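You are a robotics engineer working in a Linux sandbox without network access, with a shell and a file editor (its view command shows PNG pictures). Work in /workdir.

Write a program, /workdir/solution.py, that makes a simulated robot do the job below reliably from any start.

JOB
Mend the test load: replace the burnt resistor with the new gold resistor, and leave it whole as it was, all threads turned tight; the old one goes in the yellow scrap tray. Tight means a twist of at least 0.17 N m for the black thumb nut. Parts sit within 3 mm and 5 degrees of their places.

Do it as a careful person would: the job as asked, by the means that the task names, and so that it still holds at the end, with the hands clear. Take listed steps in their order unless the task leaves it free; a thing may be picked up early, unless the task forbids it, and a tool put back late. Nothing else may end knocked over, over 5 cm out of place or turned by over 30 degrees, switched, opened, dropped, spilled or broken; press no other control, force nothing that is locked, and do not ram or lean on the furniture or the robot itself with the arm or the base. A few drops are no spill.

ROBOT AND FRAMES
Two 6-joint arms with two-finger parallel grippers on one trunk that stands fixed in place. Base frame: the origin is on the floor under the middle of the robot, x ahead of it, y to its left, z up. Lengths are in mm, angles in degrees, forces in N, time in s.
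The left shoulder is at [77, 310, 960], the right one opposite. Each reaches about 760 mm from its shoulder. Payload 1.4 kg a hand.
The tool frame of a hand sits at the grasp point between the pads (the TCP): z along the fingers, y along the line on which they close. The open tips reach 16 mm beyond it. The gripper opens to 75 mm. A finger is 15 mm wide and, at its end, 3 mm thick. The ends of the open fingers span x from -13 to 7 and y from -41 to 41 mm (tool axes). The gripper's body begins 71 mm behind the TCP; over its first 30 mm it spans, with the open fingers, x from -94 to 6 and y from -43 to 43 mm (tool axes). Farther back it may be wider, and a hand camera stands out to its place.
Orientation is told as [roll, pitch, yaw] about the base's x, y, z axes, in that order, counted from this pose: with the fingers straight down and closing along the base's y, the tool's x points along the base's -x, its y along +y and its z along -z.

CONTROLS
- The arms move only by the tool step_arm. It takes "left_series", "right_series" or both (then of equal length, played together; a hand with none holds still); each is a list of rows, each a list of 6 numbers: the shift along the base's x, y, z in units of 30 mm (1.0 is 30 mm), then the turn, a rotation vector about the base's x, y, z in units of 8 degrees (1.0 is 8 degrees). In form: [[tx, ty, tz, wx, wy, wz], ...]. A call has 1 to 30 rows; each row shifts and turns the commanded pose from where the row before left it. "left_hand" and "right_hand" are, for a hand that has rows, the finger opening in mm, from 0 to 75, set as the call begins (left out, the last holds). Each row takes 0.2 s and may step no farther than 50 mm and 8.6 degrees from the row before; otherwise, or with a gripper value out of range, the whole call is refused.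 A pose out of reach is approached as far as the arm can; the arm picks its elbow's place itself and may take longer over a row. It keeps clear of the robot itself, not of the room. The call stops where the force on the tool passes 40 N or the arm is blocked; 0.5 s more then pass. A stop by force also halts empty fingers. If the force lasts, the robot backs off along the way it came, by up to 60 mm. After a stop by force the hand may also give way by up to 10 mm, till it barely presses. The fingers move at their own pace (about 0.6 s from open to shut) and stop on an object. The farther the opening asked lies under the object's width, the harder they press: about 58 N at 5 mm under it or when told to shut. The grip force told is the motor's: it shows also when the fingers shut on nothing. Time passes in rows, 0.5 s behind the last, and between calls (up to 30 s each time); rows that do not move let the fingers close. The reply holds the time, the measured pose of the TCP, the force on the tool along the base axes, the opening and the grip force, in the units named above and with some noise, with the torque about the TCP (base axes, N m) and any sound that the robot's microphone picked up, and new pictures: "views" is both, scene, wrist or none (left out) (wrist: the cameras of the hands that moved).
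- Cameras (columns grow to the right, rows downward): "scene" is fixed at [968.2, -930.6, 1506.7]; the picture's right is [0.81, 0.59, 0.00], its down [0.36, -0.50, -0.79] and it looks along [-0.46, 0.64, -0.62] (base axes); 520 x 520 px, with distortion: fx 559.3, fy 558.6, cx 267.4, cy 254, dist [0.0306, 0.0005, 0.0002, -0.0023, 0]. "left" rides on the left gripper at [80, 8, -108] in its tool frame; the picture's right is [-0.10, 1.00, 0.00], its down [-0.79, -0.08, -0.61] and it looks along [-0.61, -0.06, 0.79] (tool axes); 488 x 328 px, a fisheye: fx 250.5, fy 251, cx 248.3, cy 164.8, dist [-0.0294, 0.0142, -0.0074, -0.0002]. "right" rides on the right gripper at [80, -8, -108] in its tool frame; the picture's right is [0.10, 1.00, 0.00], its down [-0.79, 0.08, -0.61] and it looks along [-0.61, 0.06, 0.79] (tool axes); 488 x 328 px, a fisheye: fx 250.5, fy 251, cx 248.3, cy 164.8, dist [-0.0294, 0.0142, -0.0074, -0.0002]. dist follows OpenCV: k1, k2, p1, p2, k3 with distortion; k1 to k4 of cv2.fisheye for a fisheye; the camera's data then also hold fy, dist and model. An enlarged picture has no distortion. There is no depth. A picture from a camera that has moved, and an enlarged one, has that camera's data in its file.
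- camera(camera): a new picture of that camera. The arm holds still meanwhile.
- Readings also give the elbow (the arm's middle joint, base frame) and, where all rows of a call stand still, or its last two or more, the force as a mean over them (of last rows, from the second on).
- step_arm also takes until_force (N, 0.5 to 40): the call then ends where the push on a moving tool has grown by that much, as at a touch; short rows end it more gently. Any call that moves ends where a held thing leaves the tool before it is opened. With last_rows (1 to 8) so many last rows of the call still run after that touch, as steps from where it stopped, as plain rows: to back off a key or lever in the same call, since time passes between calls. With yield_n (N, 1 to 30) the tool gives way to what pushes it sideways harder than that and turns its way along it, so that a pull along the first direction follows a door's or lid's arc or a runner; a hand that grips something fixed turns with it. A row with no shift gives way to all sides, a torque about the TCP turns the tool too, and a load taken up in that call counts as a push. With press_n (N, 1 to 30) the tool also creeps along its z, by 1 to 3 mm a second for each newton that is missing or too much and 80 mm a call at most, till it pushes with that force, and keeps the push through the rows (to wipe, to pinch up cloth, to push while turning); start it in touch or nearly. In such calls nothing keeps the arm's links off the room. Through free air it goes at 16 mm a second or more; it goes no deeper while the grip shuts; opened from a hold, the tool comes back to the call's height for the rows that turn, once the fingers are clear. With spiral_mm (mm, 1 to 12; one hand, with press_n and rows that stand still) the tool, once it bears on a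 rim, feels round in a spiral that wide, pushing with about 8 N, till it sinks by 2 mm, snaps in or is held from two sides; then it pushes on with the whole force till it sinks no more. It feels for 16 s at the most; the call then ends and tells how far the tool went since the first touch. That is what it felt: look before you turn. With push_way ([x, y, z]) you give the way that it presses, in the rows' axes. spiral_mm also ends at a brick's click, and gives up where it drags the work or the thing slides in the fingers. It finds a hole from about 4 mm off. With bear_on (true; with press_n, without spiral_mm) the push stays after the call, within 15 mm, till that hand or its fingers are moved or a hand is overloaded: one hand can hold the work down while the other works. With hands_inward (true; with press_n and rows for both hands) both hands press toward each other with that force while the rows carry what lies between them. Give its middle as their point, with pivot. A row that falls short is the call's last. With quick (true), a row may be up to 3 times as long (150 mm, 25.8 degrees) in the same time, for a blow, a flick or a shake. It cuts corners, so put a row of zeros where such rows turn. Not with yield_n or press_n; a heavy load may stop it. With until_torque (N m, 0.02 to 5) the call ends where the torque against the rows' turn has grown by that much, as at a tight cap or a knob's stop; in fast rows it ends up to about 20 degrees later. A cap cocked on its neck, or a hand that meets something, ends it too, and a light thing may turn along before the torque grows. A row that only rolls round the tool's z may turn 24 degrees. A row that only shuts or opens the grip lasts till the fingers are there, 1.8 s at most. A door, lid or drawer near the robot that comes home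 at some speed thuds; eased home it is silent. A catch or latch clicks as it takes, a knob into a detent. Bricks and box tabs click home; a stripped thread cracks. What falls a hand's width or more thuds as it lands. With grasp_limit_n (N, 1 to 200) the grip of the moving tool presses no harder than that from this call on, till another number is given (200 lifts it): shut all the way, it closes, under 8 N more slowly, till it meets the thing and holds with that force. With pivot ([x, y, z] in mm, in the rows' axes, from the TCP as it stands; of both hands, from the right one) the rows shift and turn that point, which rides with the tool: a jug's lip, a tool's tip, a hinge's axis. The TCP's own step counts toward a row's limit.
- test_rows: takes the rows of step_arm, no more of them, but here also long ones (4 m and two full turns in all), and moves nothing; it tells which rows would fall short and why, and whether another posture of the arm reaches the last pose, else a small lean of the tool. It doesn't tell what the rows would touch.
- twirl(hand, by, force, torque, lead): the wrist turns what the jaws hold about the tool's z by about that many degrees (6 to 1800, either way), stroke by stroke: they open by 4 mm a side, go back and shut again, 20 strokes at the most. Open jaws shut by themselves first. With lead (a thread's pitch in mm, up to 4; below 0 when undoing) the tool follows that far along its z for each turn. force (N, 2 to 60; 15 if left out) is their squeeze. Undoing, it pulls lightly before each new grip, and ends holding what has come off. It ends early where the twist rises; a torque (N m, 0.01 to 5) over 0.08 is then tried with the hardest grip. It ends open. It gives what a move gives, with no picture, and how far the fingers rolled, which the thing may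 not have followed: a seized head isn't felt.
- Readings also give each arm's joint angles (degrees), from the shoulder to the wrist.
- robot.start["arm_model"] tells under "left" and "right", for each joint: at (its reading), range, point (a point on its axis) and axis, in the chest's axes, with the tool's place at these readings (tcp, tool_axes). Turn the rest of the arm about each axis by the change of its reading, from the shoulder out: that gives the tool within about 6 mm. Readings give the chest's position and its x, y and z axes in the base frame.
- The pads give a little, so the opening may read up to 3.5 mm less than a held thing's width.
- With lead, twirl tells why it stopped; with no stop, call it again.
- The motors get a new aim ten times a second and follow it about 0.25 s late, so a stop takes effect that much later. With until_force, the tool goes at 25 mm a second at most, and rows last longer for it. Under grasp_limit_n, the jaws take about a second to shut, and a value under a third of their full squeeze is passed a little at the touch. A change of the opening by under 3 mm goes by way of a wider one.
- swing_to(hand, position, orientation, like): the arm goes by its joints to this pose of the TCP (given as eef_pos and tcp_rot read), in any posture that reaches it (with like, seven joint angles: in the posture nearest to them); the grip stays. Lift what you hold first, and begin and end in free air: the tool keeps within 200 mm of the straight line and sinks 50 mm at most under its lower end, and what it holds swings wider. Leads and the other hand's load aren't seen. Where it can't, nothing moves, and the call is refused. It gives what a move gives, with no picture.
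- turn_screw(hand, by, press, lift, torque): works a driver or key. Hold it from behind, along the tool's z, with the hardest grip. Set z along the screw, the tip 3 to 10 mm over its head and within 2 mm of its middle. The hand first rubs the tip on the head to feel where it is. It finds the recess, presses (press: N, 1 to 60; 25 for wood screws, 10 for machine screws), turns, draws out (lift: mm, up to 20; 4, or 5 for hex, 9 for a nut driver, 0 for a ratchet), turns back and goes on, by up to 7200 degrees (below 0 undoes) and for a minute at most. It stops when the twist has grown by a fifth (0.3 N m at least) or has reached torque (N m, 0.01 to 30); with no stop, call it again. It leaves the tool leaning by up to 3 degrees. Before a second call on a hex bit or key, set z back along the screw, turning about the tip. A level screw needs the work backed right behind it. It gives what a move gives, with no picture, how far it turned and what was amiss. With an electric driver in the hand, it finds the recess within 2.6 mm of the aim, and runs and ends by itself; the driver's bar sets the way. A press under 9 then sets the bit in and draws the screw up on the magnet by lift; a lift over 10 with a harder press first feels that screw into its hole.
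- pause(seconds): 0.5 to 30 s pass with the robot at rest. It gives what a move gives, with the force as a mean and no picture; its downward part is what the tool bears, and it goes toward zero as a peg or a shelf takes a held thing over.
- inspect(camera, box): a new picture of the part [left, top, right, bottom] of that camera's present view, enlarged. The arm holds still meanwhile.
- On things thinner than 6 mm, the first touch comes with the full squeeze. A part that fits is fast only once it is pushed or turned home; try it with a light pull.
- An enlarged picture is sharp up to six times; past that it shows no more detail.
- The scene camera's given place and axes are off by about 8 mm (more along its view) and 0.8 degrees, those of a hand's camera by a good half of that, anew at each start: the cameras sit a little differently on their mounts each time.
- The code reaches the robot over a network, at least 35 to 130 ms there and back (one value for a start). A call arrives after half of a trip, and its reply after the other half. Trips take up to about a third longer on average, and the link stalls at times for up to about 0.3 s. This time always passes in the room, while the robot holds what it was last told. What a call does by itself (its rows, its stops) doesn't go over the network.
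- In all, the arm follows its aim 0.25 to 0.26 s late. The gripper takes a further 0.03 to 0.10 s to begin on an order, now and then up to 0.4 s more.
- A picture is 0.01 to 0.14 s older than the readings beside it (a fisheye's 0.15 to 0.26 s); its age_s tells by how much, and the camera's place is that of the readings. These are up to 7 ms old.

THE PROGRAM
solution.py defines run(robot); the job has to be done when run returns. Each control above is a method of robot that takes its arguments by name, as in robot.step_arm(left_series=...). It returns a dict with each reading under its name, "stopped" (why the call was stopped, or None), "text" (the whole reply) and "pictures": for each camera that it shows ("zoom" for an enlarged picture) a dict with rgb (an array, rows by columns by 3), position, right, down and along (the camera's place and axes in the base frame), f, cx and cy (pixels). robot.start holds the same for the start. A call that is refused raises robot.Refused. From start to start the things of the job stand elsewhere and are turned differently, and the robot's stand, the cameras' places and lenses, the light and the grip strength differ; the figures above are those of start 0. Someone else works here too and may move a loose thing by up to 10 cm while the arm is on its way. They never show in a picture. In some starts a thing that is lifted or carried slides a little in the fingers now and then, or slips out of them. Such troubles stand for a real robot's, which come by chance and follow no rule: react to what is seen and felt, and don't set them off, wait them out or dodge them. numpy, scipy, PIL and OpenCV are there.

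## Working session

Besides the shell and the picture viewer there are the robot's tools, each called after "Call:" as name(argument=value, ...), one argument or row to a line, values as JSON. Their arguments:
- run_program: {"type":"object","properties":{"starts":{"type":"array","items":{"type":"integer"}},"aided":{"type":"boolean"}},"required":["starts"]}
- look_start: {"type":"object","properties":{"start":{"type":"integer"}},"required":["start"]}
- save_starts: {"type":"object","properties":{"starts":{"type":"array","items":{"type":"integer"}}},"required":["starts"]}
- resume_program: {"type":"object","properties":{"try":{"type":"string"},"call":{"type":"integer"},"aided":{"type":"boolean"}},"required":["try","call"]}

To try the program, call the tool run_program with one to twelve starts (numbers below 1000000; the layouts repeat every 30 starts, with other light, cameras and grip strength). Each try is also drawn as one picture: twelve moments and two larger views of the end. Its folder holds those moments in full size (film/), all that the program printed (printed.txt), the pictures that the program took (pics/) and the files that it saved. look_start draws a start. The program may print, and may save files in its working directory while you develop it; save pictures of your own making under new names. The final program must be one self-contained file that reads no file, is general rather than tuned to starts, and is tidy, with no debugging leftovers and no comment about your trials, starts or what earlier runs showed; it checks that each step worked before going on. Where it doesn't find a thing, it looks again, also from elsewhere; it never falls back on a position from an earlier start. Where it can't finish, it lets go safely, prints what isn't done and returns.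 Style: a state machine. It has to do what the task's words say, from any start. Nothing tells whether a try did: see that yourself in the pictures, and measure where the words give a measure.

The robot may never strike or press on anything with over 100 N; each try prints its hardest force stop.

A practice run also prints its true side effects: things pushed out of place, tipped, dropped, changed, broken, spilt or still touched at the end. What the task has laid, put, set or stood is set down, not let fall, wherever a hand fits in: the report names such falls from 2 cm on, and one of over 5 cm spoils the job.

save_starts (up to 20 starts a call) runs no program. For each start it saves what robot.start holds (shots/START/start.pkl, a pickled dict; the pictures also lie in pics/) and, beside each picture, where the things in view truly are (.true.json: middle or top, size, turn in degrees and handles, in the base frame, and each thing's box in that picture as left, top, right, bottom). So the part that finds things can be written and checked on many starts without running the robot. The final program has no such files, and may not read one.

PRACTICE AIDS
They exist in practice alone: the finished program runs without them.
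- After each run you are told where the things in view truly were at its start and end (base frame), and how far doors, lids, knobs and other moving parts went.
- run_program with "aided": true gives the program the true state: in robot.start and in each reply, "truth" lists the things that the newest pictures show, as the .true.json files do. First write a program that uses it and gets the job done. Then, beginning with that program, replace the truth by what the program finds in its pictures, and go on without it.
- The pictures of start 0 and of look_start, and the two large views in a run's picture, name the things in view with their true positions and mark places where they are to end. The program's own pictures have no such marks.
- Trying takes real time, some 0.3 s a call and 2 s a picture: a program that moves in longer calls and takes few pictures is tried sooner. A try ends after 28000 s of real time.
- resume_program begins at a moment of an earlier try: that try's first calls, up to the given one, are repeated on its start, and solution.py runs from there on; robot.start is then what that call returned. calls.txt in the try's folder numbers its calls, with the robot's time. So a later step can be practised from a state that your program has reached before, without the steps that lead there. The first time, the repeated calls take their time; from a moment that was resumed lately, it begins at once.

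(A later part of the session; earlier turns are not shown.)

Call:
run_program(
  starts=[0,1,4,7,8,9,10,13,16,18,24,25],
  aided=true,
)

```text
start 0: the program ran to its end; ended at 1305 s after 836 calls; force stops 0; side effects: none; picture: runs/015_start0/film.png
truly, at the start (base frame, mm): black heat sink middle [460.0, 0.0, 844.0], turned -90.0 degrees; red vented cover middle [460.0, 0.0, 864.0], turned -90.0 degrees; gold resistor middle [460.0, 42.0, 826.0], turned -90.0 degrees; gold resistor middle [545.0, 171.0, 816.0], turned -128.0 degrees; gold resistor middle [460.0, -42.0, 826.0], turned -90.0 degrees; black thumb nut middle [460.0, 72.0, 863.0], turned -90.0 degrees; black thumb nut middle [460.0, -72.0, 863.0], turned -90.0 degrees; burnt resistor middle [460.0, 0.0, 826.0], turned -90.0 degrees; scrap tray top [460.0, -175.0, 812.0], turned -90.0 degrees; yellow scrap tray middle [460.0, -175.0, 821.0], turned -90.0 degrees; test load case middle [460.0, 0.0, 835.0], turned -90.0 degrees; teal kit board middle [450.0, 0.0, 806.0], turned -90.0 degrees; tester contact arm middle [650.0, 444.0, 834.0], turned to -40.0 degrees (shut -40.0, open 0.0); coin cell tester middle [640.0, 420.0, 811.0], turned -90.0 degrees; coin cell marked A middle [615.0, 300.0, 802.0], turned 30.0 degrees; coin cell marked B middle [603.0, 264.0, 802.0], turned 30.0 degrees
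truly, at the end (base frame, mm): black heat sink middle [459.0, -1.0, 844.0], turned -90.0 degrees; red vented cover middle [459.0, -2.0, 864.0], turned -91.0 degrees; gold resistor middle [460.0, 41.0, 826.0], turned -90.0 degrees; gold resistor middle [459.0, -1.0, 826.0], turned -90.0 degrees; gold resistor middle [459.0, -43.0, 826.0], turned -90.0 degrees; black thumb nut middle [460.0, 71.0, 863.0], turned -67.0 degrees; black thumb nut middle [459.0, -73.0, 863.0], turned -42.0 degrees; burnt resistor middle [445.0, -181.0, 822.0], turned -135.0 degrees; scrap tray top [460.0, -175.0, 812.0], turned -90.0 degrees; test load case middle [459.0, -1.0, 835.0], turned -90.0 degrees; teal kit board middle [450.0, 0.0, 806.0], turned -90.0 degrees; yellow scrap tray middle [460.0, -175.0, 821.0], turned -90.0 degrees; coin cell marked C middle [615.0, 228.0, 802.0], turned 30.0 degrees; coin cell marked B middle [603.0, 264.0, 802.0], turned 30.0 degrees; test load leaflet middle [446.0, -579.0, 933.0], turned -90.0 degrees; coin cell marked A middle [615.0, 300.0, 802.0], turned 30.0 degrees
truly, parts that move: tester contact arm turns from -40 (shut) to 0 (open) degrees: -40 at the start, -40 to -40 on the way, -40 at the end; BTN0 button slides from 0 (shut) to 1 (open) mm: -0 at the start, -0 to -0 on the way, -0 at the end; power source slide switch slides from 0 (shut) to 3 (open) mm: 0 at the start, 0 to 0 on the way, 0 at the end; coin cell clip spring slides from 0 (shut) to 1 (open) mm: -0 at the start, -0 to -0 on the way, -0 at the end; development board RESET button slides from 0 (shut) to 1 (open) mm: -0 at the start, -0 to -0 on the way, -0 at the end
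The test load is mended.

start 1: the program ran to its end; ended at 1215 s after 742 calls; force stops 0; side effects: none; picture: runs/015_start1/film.png
truly, at the start (base frame, mm): black heat sink middle [410.0, -50.0, 844.0], turned -90.0 degrees; red vented cover middle [410.0, -50.0, 864.0], turned -90.0 degrees; gold resistor middle [410.0, -8.0, 826.0], turned -90.0 degrees; gold resistor middle [495.0, 137.0, 815.0], turned -34.0 degrees; gold resistor middle [410.0, -92.0, 826.0], turned -90.0 degrees; black thumb nut middle [410.0, 22.0, 863.0], turned -90.0 degrees; black thumb nut middle [410.0, -122.0, 863.0], turned -90.0 degrees; burnt resistor middle [410.0, -50.0, 826.0], turned -90.0 degrees; scrap tray top [410.0, -225.0, 812.0], turned -90.0 degrees; yellow scrap tray middle [410.0, -225.0, 821.0], turned -90.0 degrees; test load case middle [410.0, -50.0, 835.0], turned -90.0 degrees; teal kit board middle [400.0, -50.0, 806.0], turned -90.0 degrees; coin cell marked B middle [553.0, 214.0, 802.0], turned 30.0 degrees; coin cell marked A middle [565.0, 250.0, 802.0], turned 30.0 degrees; coin cell tester middle [590.0, 370.0, 811.0], turned -90.0 degrees; coin cell marked C middle [565.0, 178.0, 802.0], turned 30.0 degrees
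truly, at the end (base frame, mm): black heat sink middle [411.0, -50.0, 844.0], turned -90.0 degrees; red vented cover middle [411.0, -51.0, 864.0], turned -90.0 degrees; gold resistor middle [410.0, -8.0, 826.0], turned -90.0 degrees; gold resistor middle [410.0, -50.0, 826.0], turned -91.0 degrees; gold resistor middle [410.0, -92.0, 826.0], turned -90.0 degrees; black thumb nut middle [410.0, 22.0, 863.0], turned 88.0 degrees; black thumb nut middle [410.0, -122.0, 863.0], turned 12.0 degrees; burnt resistor middle [408.0, -233.0, 822.0], turned -150.0 degrees; scrap tray top [410.0, -225.0, 812.0], turned -90.0 degrees; test load case middle [410.0, -50.0, 835.0], turned -90.0 degrees; teal kit board middle [400.0, -50.0, 806.0], turned -90.0 degrees; yellow scrap tray middle [410.0, -225.0, 821.0], turned -90.0 degrees; coin cell marked C middle [565.0, 178.0, 802.0], turned 30.0 degrees; coin cell marked B middle [553.0, 214.0, 802.0], turned 30.0 degrees; test load leaflet middle [392.0, -604.0, 933.0], turned -93.0 degrees; coin cell marked A middle [565.0, 250.0, 802.0], turned 30.0 degrees
truly, parts that move: BTN0 button slides from 0 (shut) to 1 (open) mm: -0 at the start, -0 to -0 on the way, -0 at the end; power source slide switch slides from 0 (shut) to 3 (open) mm: 0 at the start, 0 to 0 on the way, 0 at the end; BTN1 button slides from 0 (shut) to 1 (open) mm: -0 at the start, -0 to -0 on the way, -0 at the end; development board RESET button slides from 0 (shut) to 1 (open) mm: -0 at the start, -0 to -0 on the way, -0 at the end
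The test load is mended.

start 4: the program ran to its end; ended at 768 s after 507 calls; force stops 0; side effects: none; picture: runs/015_start4/film.png
truly, at the start (base frame, mm): black heat sink middle [510.0, 150.0, 844.0], turned -90.0 degrees; red vented cover middle [510.0, 150.0, 864.0], turned -90.0 degrees; gold resistor middle [510.0, 192.0, 826.0], turned -90.0 degrees; gold resistor middle [430.0, 177.0, 818.0], turned 30.0 degrees; gold resistor middle [510.0, 108.0, 826.0], turned -90.0 degrees; black thumb nut middle [510.0, 222.0, 863.0], turned -90.0 degrees; black thumb nut middle [510.0, 78.0, 863.0], turned -90.0 degrees; burnt resistor middle [510.0, 150.0, 826.0], turned -90.0 degrees; scrap tray top [510.0, -25.0, 812.0], turned -90.0 degrees; test load leaflet middle [488.0, -409.0, 933.0], turned -91.0 degrees; test load case middle [510.0, 150.0, 835.0], turned -90.0 degrees; teal kit board middle [500.0, 150.0, 806.0], turned -90.0 degrees; flux pen middle [626.0, -235.0, 806.0], turned -88.0 degrees; yellow scrap tray middle [510.0, -25.0, 821.0], turned -90.0 degrees; blue heat mat middle [700.0, -235.0, 801.0], turned -90.0 degrees; blue repair board middle [705.0, -235.0, 804.0], turned -90.0 degrees
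truly, at the end (base frame, mm): black heat sink middle [506.0, 338.0, 816.0], turned 0.0 degrees; red vented cover middle [491.0, 490.0, 812.0], turned -90.0 degrees; gold resistor middle [510.0, 192.0, 826.0], turned -90.0 degrees; gold resistor middle [401.0, 389.0, 809.0], turned 179.0 degrees; gold resistor middle [510.0, 108.0, 826.0], turned -90.0 degrees; black thumb nut middle [508.0, 282.0, 815.0], turned -74.0 degrees; black thumb nut middle [560.0, 280.0, 815.0], turned 18.0 degrees; burnt resistor middle [512.0, -29.0, 822.0], turned -120.0 degrees; scrap tray top [510.0, -25.0, 812.0], turned -90.0 degrees; test load leaflet middle [488.0, -409.0, 933.0], turned -91.0 degrees; teal kit board middle [500.0, 150.0, 806.0], turned -90.0 degrees; test load case middle [510.0, 150.0, 835.0], turned -90.0 degrees; coin cell marked C middle [665.0, 378.0, 802.0], turned 30.0 degrees; coin cell marked A middle [665.0, 450.0, 802.0], turned 30.0 degrees; flux pen middle [626.0, -235.0, 806.0], turned -88.0 degrees; coin cell tester middle [690.0, 570.0, 811.0], turned -90.0 degrees
truly, parts that move: tester contact arm turns from -40 (shut) to 0 (open) degrees: -40 at the start, -40 to -40 on the way, -40 at the end; power source slide switch slides from 0 (shut) to 3 (open) mm: 0 at the start, 0 to 0 on the way, 0 at the end
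Could not fit the new resistor: the arm was stopped: stopped in row 25 (left hand): the held thing left the tool; the commanded pose is now the measured one
Could not fit the new resistor: the new resistor does not show where it should be
Could not fit the new resistor: a pose on the way is out of reach
Could not fit the new resistor: there is no place to put the new resistor
Could not fit the new resistor: there is no place to put the new resistor
Could not fit the new resistor: there is no place to put the new resistor
Could not fit the new resistor: there is no place to put the new resistor
Not done: fit the new resistor; fit the heat sink; fit the cover; fit the left thumb nut; fit the right thumb nut; take the hand clear

start 7: the program ran to its end; ended at 1248 s after 825 calls; force stops 0; side effects: none; picture: runs/015_start7/film.png
truly, at the start (base frame, mm): black heat sink middle [410.0, 0.0, 844.0], turned -90.0 degrees; red vented cover middle [410.0, 0.0, 864.0], turned -90.0 degrees; gold resistor middle [410.0, 42.0, 826.0], turned -90.0 degrees; gold resistor middle [354.0, 118.0, 818.0], turned -108.0 degrees; gold resistor middle [410.0, -42.0, 826.0], turned -90.0 degrees; black thumb nut middle [410.0, 72.0, 863.0], turned -90.0 degrees; black thumb nut middle [410.0, -72.0, 863.0], turned -90.0 degrees; burnt resistor middle [410.0, 0.0, 826.0], turned -90.0 degrees; scrap tray top [456.0, -155.0, 812.0], turned 99.0 degrees; test load case middle [410.0, 0.0, 835.0], turned -90.0 degrees; teal kit board middle [400.0, 0.0, 806.0], turned -90.0 degrees; yellow scrap tray middle [456.0, -155.0, 821.0], turned 99.0 degrees; coin cell marked B middle [553.0, 264.0, 802.0], turned 30.0 degrees; coin cell marked A middle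 [565.0, 300.0, 802.0], turned 30.0 degrees; coin cell marked C middle [565.0, 228.0, 802.0], turned 30.0 degrees; coin cell tester middle [590.0, 420.0, 811.0], turned -90.0 degrees
truly, at the end (base frame, mm): black heat sink middle [411.0, 0.0, 844.0], turned -90.0 degrees; red vented cover middle [410.0, -1.0, 864.0], turned -90.0 degrees; gold resistor middle [410.0, 42.0, 826.0], turned -90.0 degrees; gold resistor middle [410.0, 0.0, 826.0], turned -90.0 degrees; gold resistor middle [410.0, -42.0, 826.0], turned -90.0 degrees; black thumb nut middle [410.0, 72.0, 863.0], turned 143.0 degrees; black thumb nut middle [410.0, -72.0, 863.0], turned -6.0 degrees; burnt resistor middle [455.0, -159.0, 822.0], turned -141.0 degrees; scrap tray top [456.0, -155.0, 812.0], turned 99.0 degrees; test load case middle [410.0, 0.0, 835.0], turned -90.0 degrees; teal kit board middle [400.0, 0.0, 806.0], turned -90.0 degrees; yellow scrap tray middle [456.0, -155.0, 821.0], turned 99.0 degrees; test load leaflet middle [395.0, -560.0, 933.0], turned -90.0 degrees; coin cell marked C middle [565.0, 228.0, 802.0], turned 30.0 degrees; coin cell marked B middle [553.0, 264.0, 802.0], turned 30.0 degrees; flux pen middle [526.0, -386.0, 806.0], turned -88.0 degrees
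truly, parts that move: development board RESET button slides from 0 (shut) to 1 (open) mm: -0 at the start, -0 to -0 on the way, -0 at the end; BTN0 button slides from 0 (shut) to 1 (open) mm: -0 at the start, -0 to -0 on the way, -0 at the end; power source slide switch slides from 0 (shut) to 3 (open) mm: 0 at the start, 0 to 0 on the way, 0 at the end; tester contact arm turns from -40 (shut) to 0 (open) degrees: -40 at the start, -40 to -40 on the way, -40 at the end
The test load is mended.

start 8: the program ran to its end; ended at 870 s after 565 calls; force stops 0; side effects: none; picture: runs/015_start8/film.png
truly, at the start (base frame, mm): black heat sink middle [410.0, 150.0, 844.0], turned -90.0 degrees; red vented cover middle [410.0, 150.0, 864.0], turned -90.0 degrees; gold resistor middle [292.0, 111.0, 809.0], turned 177.0 degrees; black thumb nut middle [410.0, 222.0, 863.0], turned -90.0 degrees; black thumb nut middle [410.0, 78.0, 863.0], turned -90.0 degrees; scrap tray top [410.0, -25.0, 812.0], turned -90.0 degrees; test load leaflet middle [388.0, -417.0, 933.0], turned -89.0 degrees; test load case middle [410.0, 150.0, 835.0], turned -90.0 degrees; teal kit board middle [400.0, 150.0, 806.0], turned -90.0 degrees; yellow scrap tray middle [410.0, -25.0, 821.0], turned -90.0 degrees; flux pen middle [526.0, -235.0, 806.0], turned -88.0 degrees
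truly, at the end (base frame, mm): black heat sink middle [410.0, 150.0, 844.0], turned -90.0 degrees; red vented cover middle [429.0, 296.0, 849.0], turned -89.0 degrees; gold resistor middle [410.0, 191.0, 826.0], turned -90.0 degrees; gold resistor middle [410.0, 149.0, 826.0], turned -90.0 degrees; gold resistor middle [410.0, 107.0, 826.0], turned -90.0 degrees; black thumb nut middle [426.0, 281.0, 815.0], turned 6.0 degrees; black thumb nut middle [335.0, 273.0, 815.0], turned 21.0 degrees; burnt resistor middle [412.0, -27.0, 822.0], turned -135.0 degrees; scrap tray top [410.0, -25.0, 812.0], turned -90.0 degrees; test load leaflet middle [388.0, -417.0, 933.0], turned -89.0 degrees; yellow scrap tray middle [410.0, -25.0, 821.0], turned -90.0 degrees; test load case middle [410.0, 149.0, 835.0], turned -90.0 degrees; teal kit board middle [400.0, 150.0, 806.0], turned -90.0 degrees; flux brush middle [581.0, -103.0, 806.0], turned -10.0 degrees; flux pen middle [526.0, -235.0, 806.0], turned -88.0 degrees; alcohol dispenser middle [690.0, -85.0, 842.0], turned -90.0 degrees
truly, parts that move: tester contact arm turns from -40 (shut) to 0 (open) degrees: -40 at the start, -40 to -40 on the way, -40 at the end; BTN0 button slides from 0 (shut) to 1 (open) mm: -0 at the start, -0 to -0 on the way, -0 at the end; power source slide switch slides from 0 (shut) to 3 (open) mm: 0 at the start, 0 to 0 on the way, 0 at the end; LOG key slides from 0 (shut) to 2 (open) mm: -0 at the start, -0 to -0 on the way, -0 at the end; top drawer unit drawer slides from 0 (shut) to 455 (open) mm: 0 at the start, 0 to 0 on the way, 0 at the end
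Could not find the new resistor and lay it face up: the fingers met something
Could not fit the cover: the cover does not show where it should be
Could not fit the cover: the arm was stopped: stopped in row 17 (left hand): the held thing left the tool; the commanded pose is now the measured one
Could not fit the cover: the cover is not to be found
Could not fit the cover: the cover is not to be found
Could not fit the cover: the cover is not to be found
Could not fit the cover: the cover is not to be found
Not done: fit the cover; fit the left thumb nut; fit the right thumb nut; take the hand clear

start 9: the program ran to its end; ended at 1125 s after 725 calls; force stops 0; side effects: none; picture: runs/015_start9/film.png
truly, at the start (base frame, mm): black heat sink middle [460.0, 0.0, 844.0], turned -90.0 degrees; red vented cover middle [460.0, 0.0, 864.0], turned -90.0 degrees; gold resistor middle [460.0, 42.0, 826.0], turned -90.0 degrees; gold resistor middle [505.0, 256.0, 814.0], turned -130.0 degrees; black thumb nut middle [460.0, 72.0, 863.0], turned -90.0 degrees; black thumb nut middle [460.0, -72.0, 863.0], turned -90.0 degrees; burnt resistor middle [460.0, 0.0, 826.0], turned -90.0 degrees; scrap tray top [460.0, -175.0, 812.0], turned -90.0 degrees; yellow scrap tray middle [460.0, -175.0, 821.0], turned -90.0 degrees; test load case middle [460.0, 0.0, 835.0], turned -90.0 degrees; teal kit board middle [450.0, 0.0, 806.0], turned -90.0 degrees; coin cell marked B middle [603.0, 264.0, 802.0], turned 30.0 degrees; coin cell marked A middle [615.0, 300.0, 802.0], turned 30.0 degrees; coin cell marked C middle [615.0, 228.0, 802.0], turned 30.0 degrees; coin cell tester middle [640.0, 420.0, 811.0], turned -90.0 degrees; tester contact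 arm middle [650.0, 444.0, 834.0], turned to -40.0 degrees (shut -40.0, open 0.0)
truly, at the end (base frame, mm): black heat sink middle [460.0, 0.0, 844.0], turned -90.0 degrees; red vented cover middle [461.0, -1.0, 864.0], turned -90.0 degrees; gold resistor middle [460.0, 41.0, 826.0], turned -90.0 degrees; gold resistor middle [460.0, -1.0, 826.0], turned -90.0 degrees; gold resistor middle [460.0, -43.0, 826.0], turned -90.0 degrees; black thumb nut middle [461.0, 71.0, 863.0], turned 109.0 degrees; black thumb nut middle [460.0, -73.0, 863.0], turned -57.0 degrees; burnt resistor middle [462.0, -182.0, 822.0], turned -150.0 degrees; scrap tray top [460.0, -176.0, 812.0], turned -90.0 degrees; test load case middle [460.0, -1.0, 835.0], turned -90.0 degrees; teal kit board middle [450.0, 0.0, 806.0], turned -90.0 degrees; yellow scrap tray middle [460.0, -176.0, 821.0], turned -90.0 degrees; coin cell marked C middle [615.0, 228.0, 802.0], turned 30.0 degrees; coin cell marked B middle [603.0, 264.0, 802.0], turned 30.0 degrees; test load leaflet middle [439.0, -594.0, 933.0], turned -87.0 degrees; coin cell marked A middle [615.0, 300.0, 802.0], turned 30.0 degrees
truly, parts that move: tester contact arm turns from -40 (shut) to 0 (open) degrees: -40 at the start, -40 to -40 on the way, -40 at the end; power source slide switch slides from 0 (shut) to 3 (open) mm: 0 at the start, 0 to 0 on the way, 0 at the end; development board RESET button slides from 0 (shut) to 1 (open) mm: -0 at the start, -0 to -0 on the way, -0 at the end; BTN1 button slides from 0 (shut) to 1 (open) mm: -0 at the start, -0 to -0 on the way, -0 at the end; BTN0 button slides from 0 (shut) to 1 (open) mm: -0 at the start, -0 to -0 on the way, -0 at the end
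The test load is mended.

start 10: the program ran to its end; ended at 1126 s after 687 calls; force stops 0; side effects: none; picture: runs/015_start10/film.png
truly, at the start (base frame, mm): black heat sink middle [360.0, 100.0, 844.0], turned -90.0 degrees; red vented cover middle [360.0, 100.0, 864.0], turned -90.0 degrees; gold resistor middle [360.0, 142.0, 826.0], turned -90.0 degrees; gold resistor middle [288.0, 320.0, 818.0], turned -78.0 degrees; black thumb nut middle [360.0, 172.0, 863.0], turned -90.0 degrees; black thumb nut middle [360.0, 28.0, 863.0], turned -90.0 degrees; burnt resistor middle [360.0, 100.0, 826.0], turned -90.0 degrees; scrap tray top [360.0, -75.0, 812.0], turned -90.0 degrees; flux pen middle [476.0, -285.0, 806.0], turned -88.0 degrees; blue heat mat middle [550.0, -285.0, 801.0], turned -90.0 degrees; blue repair board middle [555.0, -285.0, 804.0], turned -90.0 degrees; flux brush middle [531.0, -153.0, 806.0], turned -10.0 degrees; clogged fume filter middle [680.0, -272.0, 882.0], turned -90.0 degrees; soldering iron cord middle [608.0, -453.0, 807.0]; fume fan middle [700.0, -272.0, 869.0], turned -90.0 degrees; alcohol dispenser middle [640.0, -135.0, 842.0], turned -90.0 degrees
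truly, at the end (base frame, mm): black heat sink middle [361.0, 100.0, 844.0], turned -90.0 degrees; red vented cover middle [361.0, 99.0, 864.0], turned -90.0 degrees; gold resistor middle [361.0, 141.0, 826.0], turned -90.0 degrees; gold resistor middle [361.0, 99.0, 826.0], turned -90.0 degrees; gold resistor middle [361.0, 57.0, 826.0], turned -90.0 degrees; black thumb nut middle [361.0, 171.0, 863.0], turned 52.0 degrees; black thumb nut middle [361.0, 27.0, 863.0], turned 40.0 degrees; burnt resistor middle [359.0, -77.0, 822.0], turned -135.0 degrees; scrap tray top [360.0, -75.0, 812.0], turned -90.0 degrees; flux pen middle [476.0, -285.0, 806.0], turned -88.0 degrees; blue heat mat middle [550.0, -285.0, 801.0], turned -90.0 degrees; blue repair board middle [555.0, -285.0, 804.0], turned -90.0 degrees; flux brush middle [531.0, -153.0, 806.0], turned -10.0 degrees; clogged fume filter middle [680.0, -272.0, 882.0], turned -90.0 degrees; soldering iron cord middle [608.0, -453.0, 807.0]; test load case middle [361.0, 99.0, 835.0], turned -90.0 degrees
truly, parts that move: fume fan switch turns from -12 (shut) to 12 (open) degrees: -12 at the start, -12 to -12 on the way, -12 at the end
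The test load is mended.

start 13: the program ran to its end; ended at 726 s after 505 calls; force stops 0; side effects: none; picture: runs/015_start13/film.png
truly, at the start (base frame, mm): black heat sink middle [460.0, 50.0, 844.0], turned -90.0 degrees; red vented cover middle [460.0, 50.0, 864.0], turned -90.0 degrees; gold resistor middle [460.0, 92.0, 826.0], turned -90.0 degrees; gold resistor middle [480.0, 242.0, 818.0], turned -38.0 degrees; gold resistor middle [460.0, 8.0, 826.0], turned -90.0 degrees; black thumb nut middle [460.0, 122.0, 863.0], turned -90.0 degrees; black thumb nut middle [460.0, -22.0, 863.0], turned -90.0 degrees; burnt resistor middle [460.0, 50.0, 826.0], turned -90.0 degrees; scrap tray top [469.0, -121.0, 812.0], turned -112.0 degrees; test load case middle [460.0, 50.0, 835.0], turned -90.0 degrees; teal kit board middle [450.0, 50.0, 806.0], turned -90.0 degrees; yellow scrap tray middle [469.0, -121.0, 821.0], turned -112.0 degrees; coin cell marked C middle [615.0, 278.0, 802.0], turned 30.0 degrees; coin cell marked B middle [603.0, 314.0, 802.0], turned 30.0 degrees; coin cell marked A middle [615.0, 350.0, 802.0], turned 30.0 degrees; test load leaflet middle [440.0, -474.0, 933.0], turned -94.0 degrees
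truly, at the end (base frame, mm): black heat sink middle [461.0, 518.0, 808.0], turned 0.0 degrees; red vented cover middle [450.0, 389.0, 812.0], turned -90.0 degrees; gold resistor middle [460.0, 91.0, 826.0], turned -90.0 degrees; gold resistor middle [387.0, 237.0, 818.0], turned 70.0 degrees; gold resistor middle [460.0, 7.0, 826.0], turned -90.0 degrees; black thumb nut middle [451.0, 181.0, 815.0], turned -77.0 degrees; black thumb nut middle [500.0, 180.0, 815.0], turned -45.0 degrees; burnt resistor middle [471.0, -123.0, 822.0], turned -142.0 degrees; scrap tray top [469.0, -121.0, 812.0], turned -112.0 degrees; test load case middle [460.0, 49.0, 835.0], turned -90.0 degrees; teal kit board middle [450.0, 50.0, 806.0], turned -90.0 degrees; yellow scrap tray middle [469.0, -121.0, 821.0], turned -112.0 degrees; test load leaflet middle [440.0, -474.0, 933.0], turned -94.0 degrees; flux brush middle [631.0, -204.0, 806.0], turned -10.0 degrees; dark red radio development board middle [748.0, 54.0, 808.0], turned 2.0 degrees; mini USB plug middle [746.0, 124.0, 811.0], turned -178.0 degrees
truly, parts that move: power source slide switch slides from 0 (shut) to 3 (open) mm: 0 at the start, 0 to 0 on the way, 0 at the end; coin cell clip spring slides from 0 (shut) to 1 (open) mm: -0 at the start, -0 to -0 on the way, -0 at the end; BTN0 button slides from 0 (shut) to 1 (open) mm: -0 at the start, -0 to -0 on the way, -0 at the end; tester contact arm turns from -40 (shut) to 0 (open) degrees: -40 at the start, -40 to -40 on the way, -40 at the end
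Could not fit the new resistor: the arm was stopped: stopped in row 8 (left hand): the held thing left the tool; the commanded pose is now the measured one
Could not fit the new resistor: there is no way to take hold of the new resistor
Could not fit the new resistor: the new resistor does not show where it should be
Could not fit the new resistor: the new resistor is not to be found
Could not fit the new resistor: the new resistor is not to be found
Could not fit the new resistor: the new resistor does not show where it should be
Not done: fit the new resistor; fit the heat sink; fit the cover; fit the left thumb nut; fit the right thumb nut; take the hand clear

start 16: the program ran to its end; ended at 587 s after 353 calls; force stops 0; side effects: none; picture: runs/015_start16/film.png
truly, at the start (base frame, mm): black heat sink middle [510.0, 150.0, 844.0], turned -90.0 degrees; red vented cover middle [510.0, 150.0, 864.0], turned -90.0 degrees; gold resistor middle [510.0, 192.0, 826.0], turned -90.0 degrees; gold resistor middle [604.0, 119.0, 815.0], turned -53.0 degrees; gold resistor middle [510.0, 108.0, 826.0], turned -90.0 degrees; black thumb nut middle [510.0, 222.0, 863.0], turned -90.0 degrees; black thumb nut middle [510.0, 78.0, 863.0], turned -90.0 degrees; burnt resistor middle [510.0, 150.0, 826.0], turned -90.0 degrees; scrap tray top [510.0, -25.0, 812.0], turned -90.0 degrees; test load leaflet middle [504.0, -429.0, 933.0], turned -90.0 degrees; test load case middle [510.0, 150.0, 835.0], turned -90.0 degrees; teal kit board middle [500.0, 150.0, 806.0], turned -90.0 degrees; flux pen middle [626.0, -235.0, 806.0], turned -88.0 degrees; yellow scrap tray middle [510.0, -25.0, 821.0], turned -90.0 degrees; blue heat mat middle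 [700.0, -235.0, 801.0], turned -90.0 degrees; blue repair board middle [705.0, -235.0, 804.0], turned -90.0 degrees
truly, at the end (base frame, mm): black heat sink middle [506.0, 339.0, 816.0], turned 0.0 degrees; red vented cover middle [507.0, 490.0, 812.0], turned -90.0 degrees; gold resistor middle [510.0, 192.0, 826.0], turned -90.0 degrees; gold resistor middle [604.0, 119.0, 815.0], turned -53.0 degrees; gold resistor middle [510.0, 108.0, 826.0], turned -90.0 degrees; black thumb nut middle [508.0, 280.0, 815.0], turned -57.0 degrees; black thumb nut middle [557.0, 283.0, 815.0], turned 38.0 degrees; burnt resistor middle [512.0, -29.0, 822.0], turned -120.0 degrees; scrap tray top [510.0, -25.0, 812.0], turned -90.0 degrees; test load leaflet middle [504.0, -429.0, 933.0], turned -90.0 degrees; flux pen middle [626.0, -235.0, 806.0], turned -88.0 degrees; yellow scrap tray middle [510.0, -25.0, 821.0], turned -90.0 degrees; test load case middle [510.0, 150.0, 835.0], turned -90.0 degrees; coin cell marked B middle [653.0, 414.0, 802.0], turned 30.0 degrees; teal kit board middle [500.0, 150.0, 806.0], turned -90.0 degrees; coin cell marked C middle [665.0, 378.0, 802.0], turned 30.0 degrees
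truly, parts that move: development board RESET button slides from 0 (shut) to 1 (open) mm: -0 at the start, -0 to -0 on the way, -0 at the end; tester contact arm turns from -40 (shut) to 0 (open) degrees: -40 at the start, -40 to -40 on the way, -40 at the end; power source slide switch slides from 0 (shut) to 3 (open) mm: 0 at the start, 0 to 0 on the way, 0 at the end
Could not fit the new resistor: there is no way to take hold of the new resistor
Could not fit the new resistor: there is no way to take hold of the new resistor
Could not fit the new resistor: there is no way to take hold of the new resistor
Could not fit the new resistor: there is no way to take hold of the new resistor
Could not fit the new resistor: there is no way to take hold of the new resistor
Could not fit the new resistor: there is no way to take hold of the new resistor
Not done: fit the new resistor; fit the heat sink; fit the cover; fit the left thumb nut; fit the right thumb nut; take the hand clear

start 18: the program ran to its end; ended at 364 s after 254 calls; force stops 0; side effects: none; picture: runs/015_start18/film.png
truly, at the start (base frame, mm): black heat sink middle [510.0, 100.0, 844.0], turned -90.0 degrees; red vented cover middle [510.0, 100.0, 864.0], turned -90.0 degrees; gold resistor middle [510.0, 142.0, 826.0], turned -90.0 degrees; gold resistor middle [513.0, 357.0, 809.0], turned 142.0 degrees; black thumb nut middle [510.0, 172.0, 863.0], turned -90.0 degrees; black thumb nut middle [510.0, 28.0, 863.0], turned -90.0 degrees; burnt resistor middle [510.0, 100.0, 826.0], turned -90.0 degrees; scrap tray top [510.0, -75.0, 812.0], turned -90.0 degrees; yellow scrap tray middle [510.0, -75.0, 821.0], turned -90.0 degrees; test load case middle [510.0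, 100.0, 835.0], turned -90.0 degrees; teal kit board middle [500.0, 100.0, 806.0], turned -90.0 degrees
truly, at the end (base frame, mm): black heat sink middle [510.0, 100.0, 844.0], turned -90.0 degrees; red vented cover middle [510.0, 100.0, 864.0], turned -90.0 degrees; gold resistor middle [510.0, 142.0, 826.0], turned -90.0 degrees; gold resistor middle [502.0, 275.0, 818.0], turned -29.0 degrees; gold resistor middle [510.0, 58.0, 826.0], turned -90.0 degrees; black thumb nut middle [510.0, 172.0, 863.0], turned -90.0 degrees; black thumb nut middle [510.0, 28.0, 863.0], turned -90.0 degrees; burnt resistor middle [510.0, 100.0, 826.0], turned -90.0 degrees; scrap tray top [510.0, -75.0, 812.0], turned -90.0 degrees; test load case middle [510.0, 100.0, 835.0], turned -90.0 degrees; coin cell marked C middle [665.0, 328.0, 802.0], turned 30.0 degrees; coin cell marked B middle [653.0, 364.0, 802.0], turned 30.0 degrees; teal kit board middle [500.0, 100.0, 806.0], turned -90.0 degrees; coin cell marked A middle [665.0, 400.0, 802.0], turned 30.0 degrees; bronze pocket drive middle [770.0, 390.0, 804.0], turned -78.0 degrees; coin cell tester middle [690.0, 520.0, 811.0], turned -90.0 degrees
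truly, parts that move: tester contact arm turns from -40 (shut) to 0 (open) degrees: -40 at the start, -40 to -40 on the way, -40 at the end
Not done: find the new resistor and lay it face up; take off the left thumb nut; take off the right thumb nut; take off the cover; find the burnt resistor; take out the heat sink; read the labels; put the burnt resistor in the scrap tray; fit the new resistor; fit the heat sink; fit the cover; fit the left thumb nut; fit the right thumb nut; take the hand clear

start 24: the program ran to its end; ended at 1206 s after 770 calls; force stops 0; side effects: none; picture: runs/015_start24/film.png
truly, at the start (base frame, mm): black heat sink middle [460.0, 0.0, 844.0], turned -90.0 degrees; red vented cover middle [460.0, 0.0, 864.0], turned -90.0 degrees; gold resistor middle [460.0, 42.0, 826.0], turned -90.0 degrees; gold resistor middle [480.0, 297.0, 810.0], turned -91.0 degrees; gold resistor middle [460.0, -42.0, 826.0], turned -90.0 degrees; black thumb nut middle [460.0, 72.0, 863.0], turned -90.0 degrees; black thumb nut middle [460.0, -72.0, 863.0], turned -90.0 degrees; burnt resistor middle [460.0, 0.0, 826.0], turned -90.0 degrees; scrap tray top [460.0, -175.0, 812.0], turned -90.0 degrees; yellow scrap tray middle [460.0, -175.0, 821.0], turned -90.0 degrees; test load case middle [460.0, 0.0, 835.0], turned -90.0 degrees; teal kit board middle [450.0, 0.0, 806.0], turned -90.0 degrees; coin cell marked B middle [603.0, 264.0, 802.0], turned 30.0 degrees; coin cell marked A middle [615.0, 300.0, 802.0], turned 30.0 degrees; coin cell marked C middle [615.0, 228.0, 802.0], turned 30.0 degrees; test load leaflet middle [450.0, -514.0, 933.0], turned -89.0 degrees
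truly, at the end (base frame, mm): black heat sink middle [459.0, 0.0, 844.0], turned -90.0 degrees; red vented cover middle [460.0, -1.0, 864.0], turned -90.0 degrees; gold resistor middle [460.0, 42.0, 826.0], turned -90.0 degrees; gold resistor middle [460.0, 0.0, 826.0], turned -90.0 degrees; gold resistor middle [460.0, -42.0, 826.0], turned -90.0 degrees; black thumb nut middle [460.0, 72.0, 863.0], turned -76.0 degrees; black thumb nut middle [459.0, -72.0, 863.0], turned -22.0 degrees; burnt resistor middle [468.0, -184.0, 822.0], turned -135.0 degrees; scrap tray top [460.0, -175.0, 812.0], turned -90.0 degrees; test load case middle [460.0, 0.0, 835.0], turned -90.0 degrees; teal kit board middle [450.0, 0.0, 806.0], turned -90.0 degrees; yellow scrap tray middle [460.0, -175.0, 821.0], turned -90.0 degrees; test load leaflet middle [450.0, -514.0, 933.0], turned -89.0 degrees; coin cell marked C middle [615.0, 228.0, 802.0], turned 30.0 degrees; coin cell marked B middle [603.0, 264.0, 802.0], turned 30.0 degrees; coin cell marked A middle [615.0, 300.0, 802.0], turned 30.0 degrees
truly, parts that move: tester contact arm turns from -40 (shut) to 0 (open) degrees: -40 at the start, -40 to -40 on the way, -40 at the end; BTN0 button slides from 0 (shut) to 1 (open) mm: -0 at the start, -0 to -0 on the way, -0 at the end; development board RESET button slides from 0 (shut) to 1 (open) mm: -0 at the start, -0 to -0 on the way, -0 at the end
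The test load is mended.

start 25: the program ran to its end; ended at 1447 s after 994 calls; force stops 0; side effects: none; picture: runs/015_start25/film.png
truly, at the start (base frame, mm): black heat sink middle [510.0, 100.0, 844.0], turned -90.0 degrees; red vented cover middle [510.0, 100.0, 864.0], turned -90.0 degrees; gold resistor middle [510.0, 142.0, 826.0], turned -90.0 degrees; gold resistor middle [410.0, 36.0, 817.0], turned 72.0 degrees; gold resistor middle [510.0, 58.0, 826.0], turned -90.0 degrees; black thumb nut middle [510.0, 172.0, 863.0], turned -90.0 degrees; black thumb nut middle [510.0, 28.0, 863.0], turned -90.0 degrees; burnt resistor middle [510.0, 100.0, 826.0], turned -90.0 degrees; scrap tray top [510.0, -75.0, 812.0], turned -90.0 degrees; test load leaflet middle [480.0, -449.0, 933.0], turned -91.0 degrees; yellow scrap tray middle [510.0, -75.0, 821.0], turned -90.0 degrees; test load case middle [510.0, 100.0, 835.0], turned -90.0 degrees; teal kit board middle [500.0, 100.0, 806.0], turned -90.0 degrees; flux pen middle [626.0, -285.0, 806.0], turned -88.0 degrees; blue heat mat middle [700.0, -285.0, 801.0], turned -90.0 degrees; blue repair board middle [705.0, -285.0, 804.0], turned -90.0 degrees
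truly, at the end (base frame, mm): black heat sink middle [510.0, 100.0, 844.0], turned -90.0 degrees; red vented cover middle [511.0, 100.0, 864.0], turned -90.0 degrees; gold resistor middle [510.0, 142.0, 826.0], turned -90.0 degrees; gold resistor middle [510.0, 100.0, 826.0], turned -90.0 degrees; gold resistor middle [510.0, 58.0, 826.0], turned -90.0 degrees; black thumb nut middle [510.0, 172.0, 863.0], turned -19.0 degrees; black thumb nut middle [510.0, 28.0, 863.0], turned 23.0 degrees; burnt resistor middle [513.0, -84.0, 822.0], turned -135.0 degrees; scrap tray top [510.0, -75.0, 812.0], turned -90.0 degrees; test load case middle [510.0, 100.0, 835.0], turned -90.0 degrees; teal kit board middle [500.0, 100.0, 806.0], turned -90.0 degrees; test load leaflet middle [480.0, -449.0, 933.0], turned -91.0 degrees; yellow scrap tray middle [510.0, -75.0, 821.0], turned -90.0 degrees; flux pen middle [626.0, -285.0, 806.0], turned -88.0 degrees; coin cell marked C middle [665.0, 328.0, 802.0], turned 30.0 degrees; coin cell marked B middle [653.0, 364.0, 802.0], turned 30.0 degrees
truly, parts that move: development board RESET button slides from 0 (shut) to 1 (open) mm: -0 at the start, -0 to -0 on the way, -0 at the end; BTN0 button slides from 0 (shut) to 1 (open) mm: -0 at the start, -0 to -0 on the way, -0 at the end; power source slide switch slides from 0 (shut) to 3 (open) mm: 0 at the start, 0 to 0 on the way, 0 at the end; coin cell clip spring slides from 0 (shut) to 1 (open) mm: -0 at the start, -0 to -0 on the way, -0 at the end; tester contact arm turns from -40 (shut) to 0 (open) degrees: -40 at the start, -40 to -40 on the way, -40 at the end
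Could not fit the cover: the cover does not show where it should be
The test load is mended.
```

```bash
cd /workdir; cat dev/st.sh dev/sl.sh; grep -n "STOP\|SOUND" runs/015_start*/log.txt | cut -c1-200
```

```text
#!/bin/sh
# dev/st.sh RUN pattern : state/sound/print lines
grep -E "STATE|SOUND|PRINT|STOP" /workdir/runs/$1/log.txt | grep -v "STATE begin" | awk -v p="$2" 'index($0,p){f=1} f' | sed 's/ | /|/; s/STATE //' | cut -c1-${3:-90}
#!/bin/sh
awk -F'[][ ]' -v a=$2 -v b=$3 '$2>=a && $2<=b' /workdir/runs/$1/log.txt | grep -v "^\[[0-9 .]*\] TRUTH" | sed 's/  */ /g' | cut -c1-${4:-170}
runs/015_start0/log.txt:406:[320 553.0] SOUND pop | ['heard: pop']
runs/015_start0/log.txt:483:[379 623.9] SOUND snap | ['heard: snap']
runs/015_start1/log.txt:368:[283 512.4] SOUND pop | ['heard: pop']
runs/015_start1/log.txt:491:[377 638.0] SOUND snap | ['heard: snap']
runs/015_start10/log.txt:341:[256 470.3] SOUND pop | ['heard: pop']
runs/015_start10/log.txt:418:[315 541.7] SOUND snap | ['heard: snap']
runs/015_start13/log.txt:362:[277 483.5] SOUND pop | ['heard: pop']
runs/015_start13/log.txt:420:[318 533.7] STOP stopped in row 8 (left hand): the held thing left the tool; the commanded pose is now the measured one
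runs/015_start16/log.txt:380:[291 497.5] SOUND pop | ['heard: pop']
runs/015_start24/log.txt:380:[300 508.7] SOUND pop | ['heard: pop']
runs/015_start24/log.txt:450:[352 568.0] SOUND snap | ['heard: snap']
runs/015_start25/log.txt:386:[306 512.3] SOUND pop | ['heard: pop']
runs/015_start25/log.txt:501:[393 625.8] SOUND snap | ['heard: snap']
runs/015_start4/log.txt:367:[284 494.5] SOUND pop | ['heard: pop']
runs/015_start4/log.txt:476:[365 602.5] STOP stopped in row 25 (left hand): the held thing left the tool; the commanded pose is now the measured one
runs/015_start7/log.txt:361:[276 484.9] SOUND pop | ['heard: pop']
runs/015_start7/log.txt:553:[434 662.7] SOUND snap | ['heard: snap']
runs/015_start8/log.txt:426:[312 548.3] SOUND pop | ['heard: pop']
runs/015_start8/log.txt:503:[371 618.6] SOUND snap | ['heard: snap']
runs/015_start8/log.txt:617:[456 729.7] STOP stopped in row 17 (left hand): the held thing left the tool; the commanded pose is now the measured one
runs/015_start9/log.txt:376:[291 496.2] SOUND pop | ['heard: pop']
runs/015_start9/log.txt:452:[349 562.3] SOUND snap | ['heard: snap']
```

```bash
cd /workdir && grep -n "STATE\|PRINT\|STOP" runs/015_start4/log.txt | tail -42 | cut -c1-150
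```

```text
425:[326 545.8] STATE lift | fit the new resistor tries 0.25
430:[330 550.2] STATE carry | fit the new resistor tries 0.25
433:[332 555.6] STATE set_down | fit the new resistor tries 0.25
443:[341 563.9] STATE let_go | fit the new resistor tries 0.25
447:[344 568.1] STATE begin | fit the new resistor tries 0.25
448:[344 568.1] STATE put_in | fit the new resistor tries 0.5
452:[346 572.1] STATE approach | fit the new resistor tries 0.5
460:[351 578.3] STATE grasp | fit the new resistor tries 0.5
469:[359 591.2] STATE lift | fit the new resistor tries 0.5
474:[363 595.6] STATE carry | fit the new resistor tries 0.5
476:[365 602.5] STOP stopped in row 25 (left hand): the held thing left the tool; the commanded pose is now the measured one
477:[365 602.5] PRINT Could not fit the new resistor: the arm was stopped: stopped in row 25 (left hand): the held thing left the tool; the commanded 
478:[365 602.5] STATE recover | fit the new resistor tries 1.5
483:[369 607.7] STATE begin | fit the new resistor tries 1.5
484:[369 607.7] STATE put_in | fit the new resistor tries 1.75
501:[378 616.4] STATE plan_hold | fit the new resistor tries 1.75
502:[378 616.4] STATE approach | fit the new resistor tries 1.75
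508:[381 622.6] PRINT Could not fit the new resistor: the new resistor does not show where it should be
509:[381 622.6] STATE recover | fit the new resistor tries 2.75
512:[383 625.9] STATE begin | fit the new resistor tries 2.75
513:[383 625.9] STATE put_in | fit the new resistor tries 3.0
519:[388 634.0] STATE plan_hold | fit the new resistor tries 3.0
520:[388 634.0] STATE approach | fit the new resistor tries 3.0
528:[393 642.8] STATE grasp | fit the new resistor tries 3.0
535:[399 652.2] STATE lift | fit the new resistor tries 3.0
540:[403 656.4] STATE carry | fit the new resistor tries 3.0
544:[406 663.0] STATE set_down | fit the new resistor tries 3.0
547:[408 663.0] PRINT Could not fit the new resistor: a pose on the way is out of reach
548:[408 663.0] STATE recover | fit the new resistor tries 4.0
554:[413 668.5] STATE carry | fit the new resistor tries 4.0
557:[417 677.0] PRINT Could not fit the new resistor: there is no place to put the new resistor
558:[417 677.0] STATE recover | fit the new resistor tries 5.0
564:[422 682.2] STATE carry | fit the new resistor tries 5.0
567:[425 684.1] PRINT Could not fit the new resistor: there is no place to put the new resistor
568:[425 684.1] STATE recover | fit the new resistor tries 6.0
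574:[430 689.8] STATE carry | fit the new resistor tries 6.0
577:[433 691.7] PRINT Could not fit the new resistor: there is no place to put the new resistor
578:[433 691.7] STATE recover | fit the new resistor tries 7.0
584:[438 697.3] STATE carry | fit the new resistor tries 7.0
587:[441 699.2] PRINT Could not fit the new resistor: there is no place to put the new resistor
588:[441 699.2] STATE give_up | fit the new resistor tries 8.0
654:[507 767.7] PRINT Not done: fit the new resistor; fit the heat sink; fit the cover; fit the left thumb nut; fit the right thumb nut; take the hand
```

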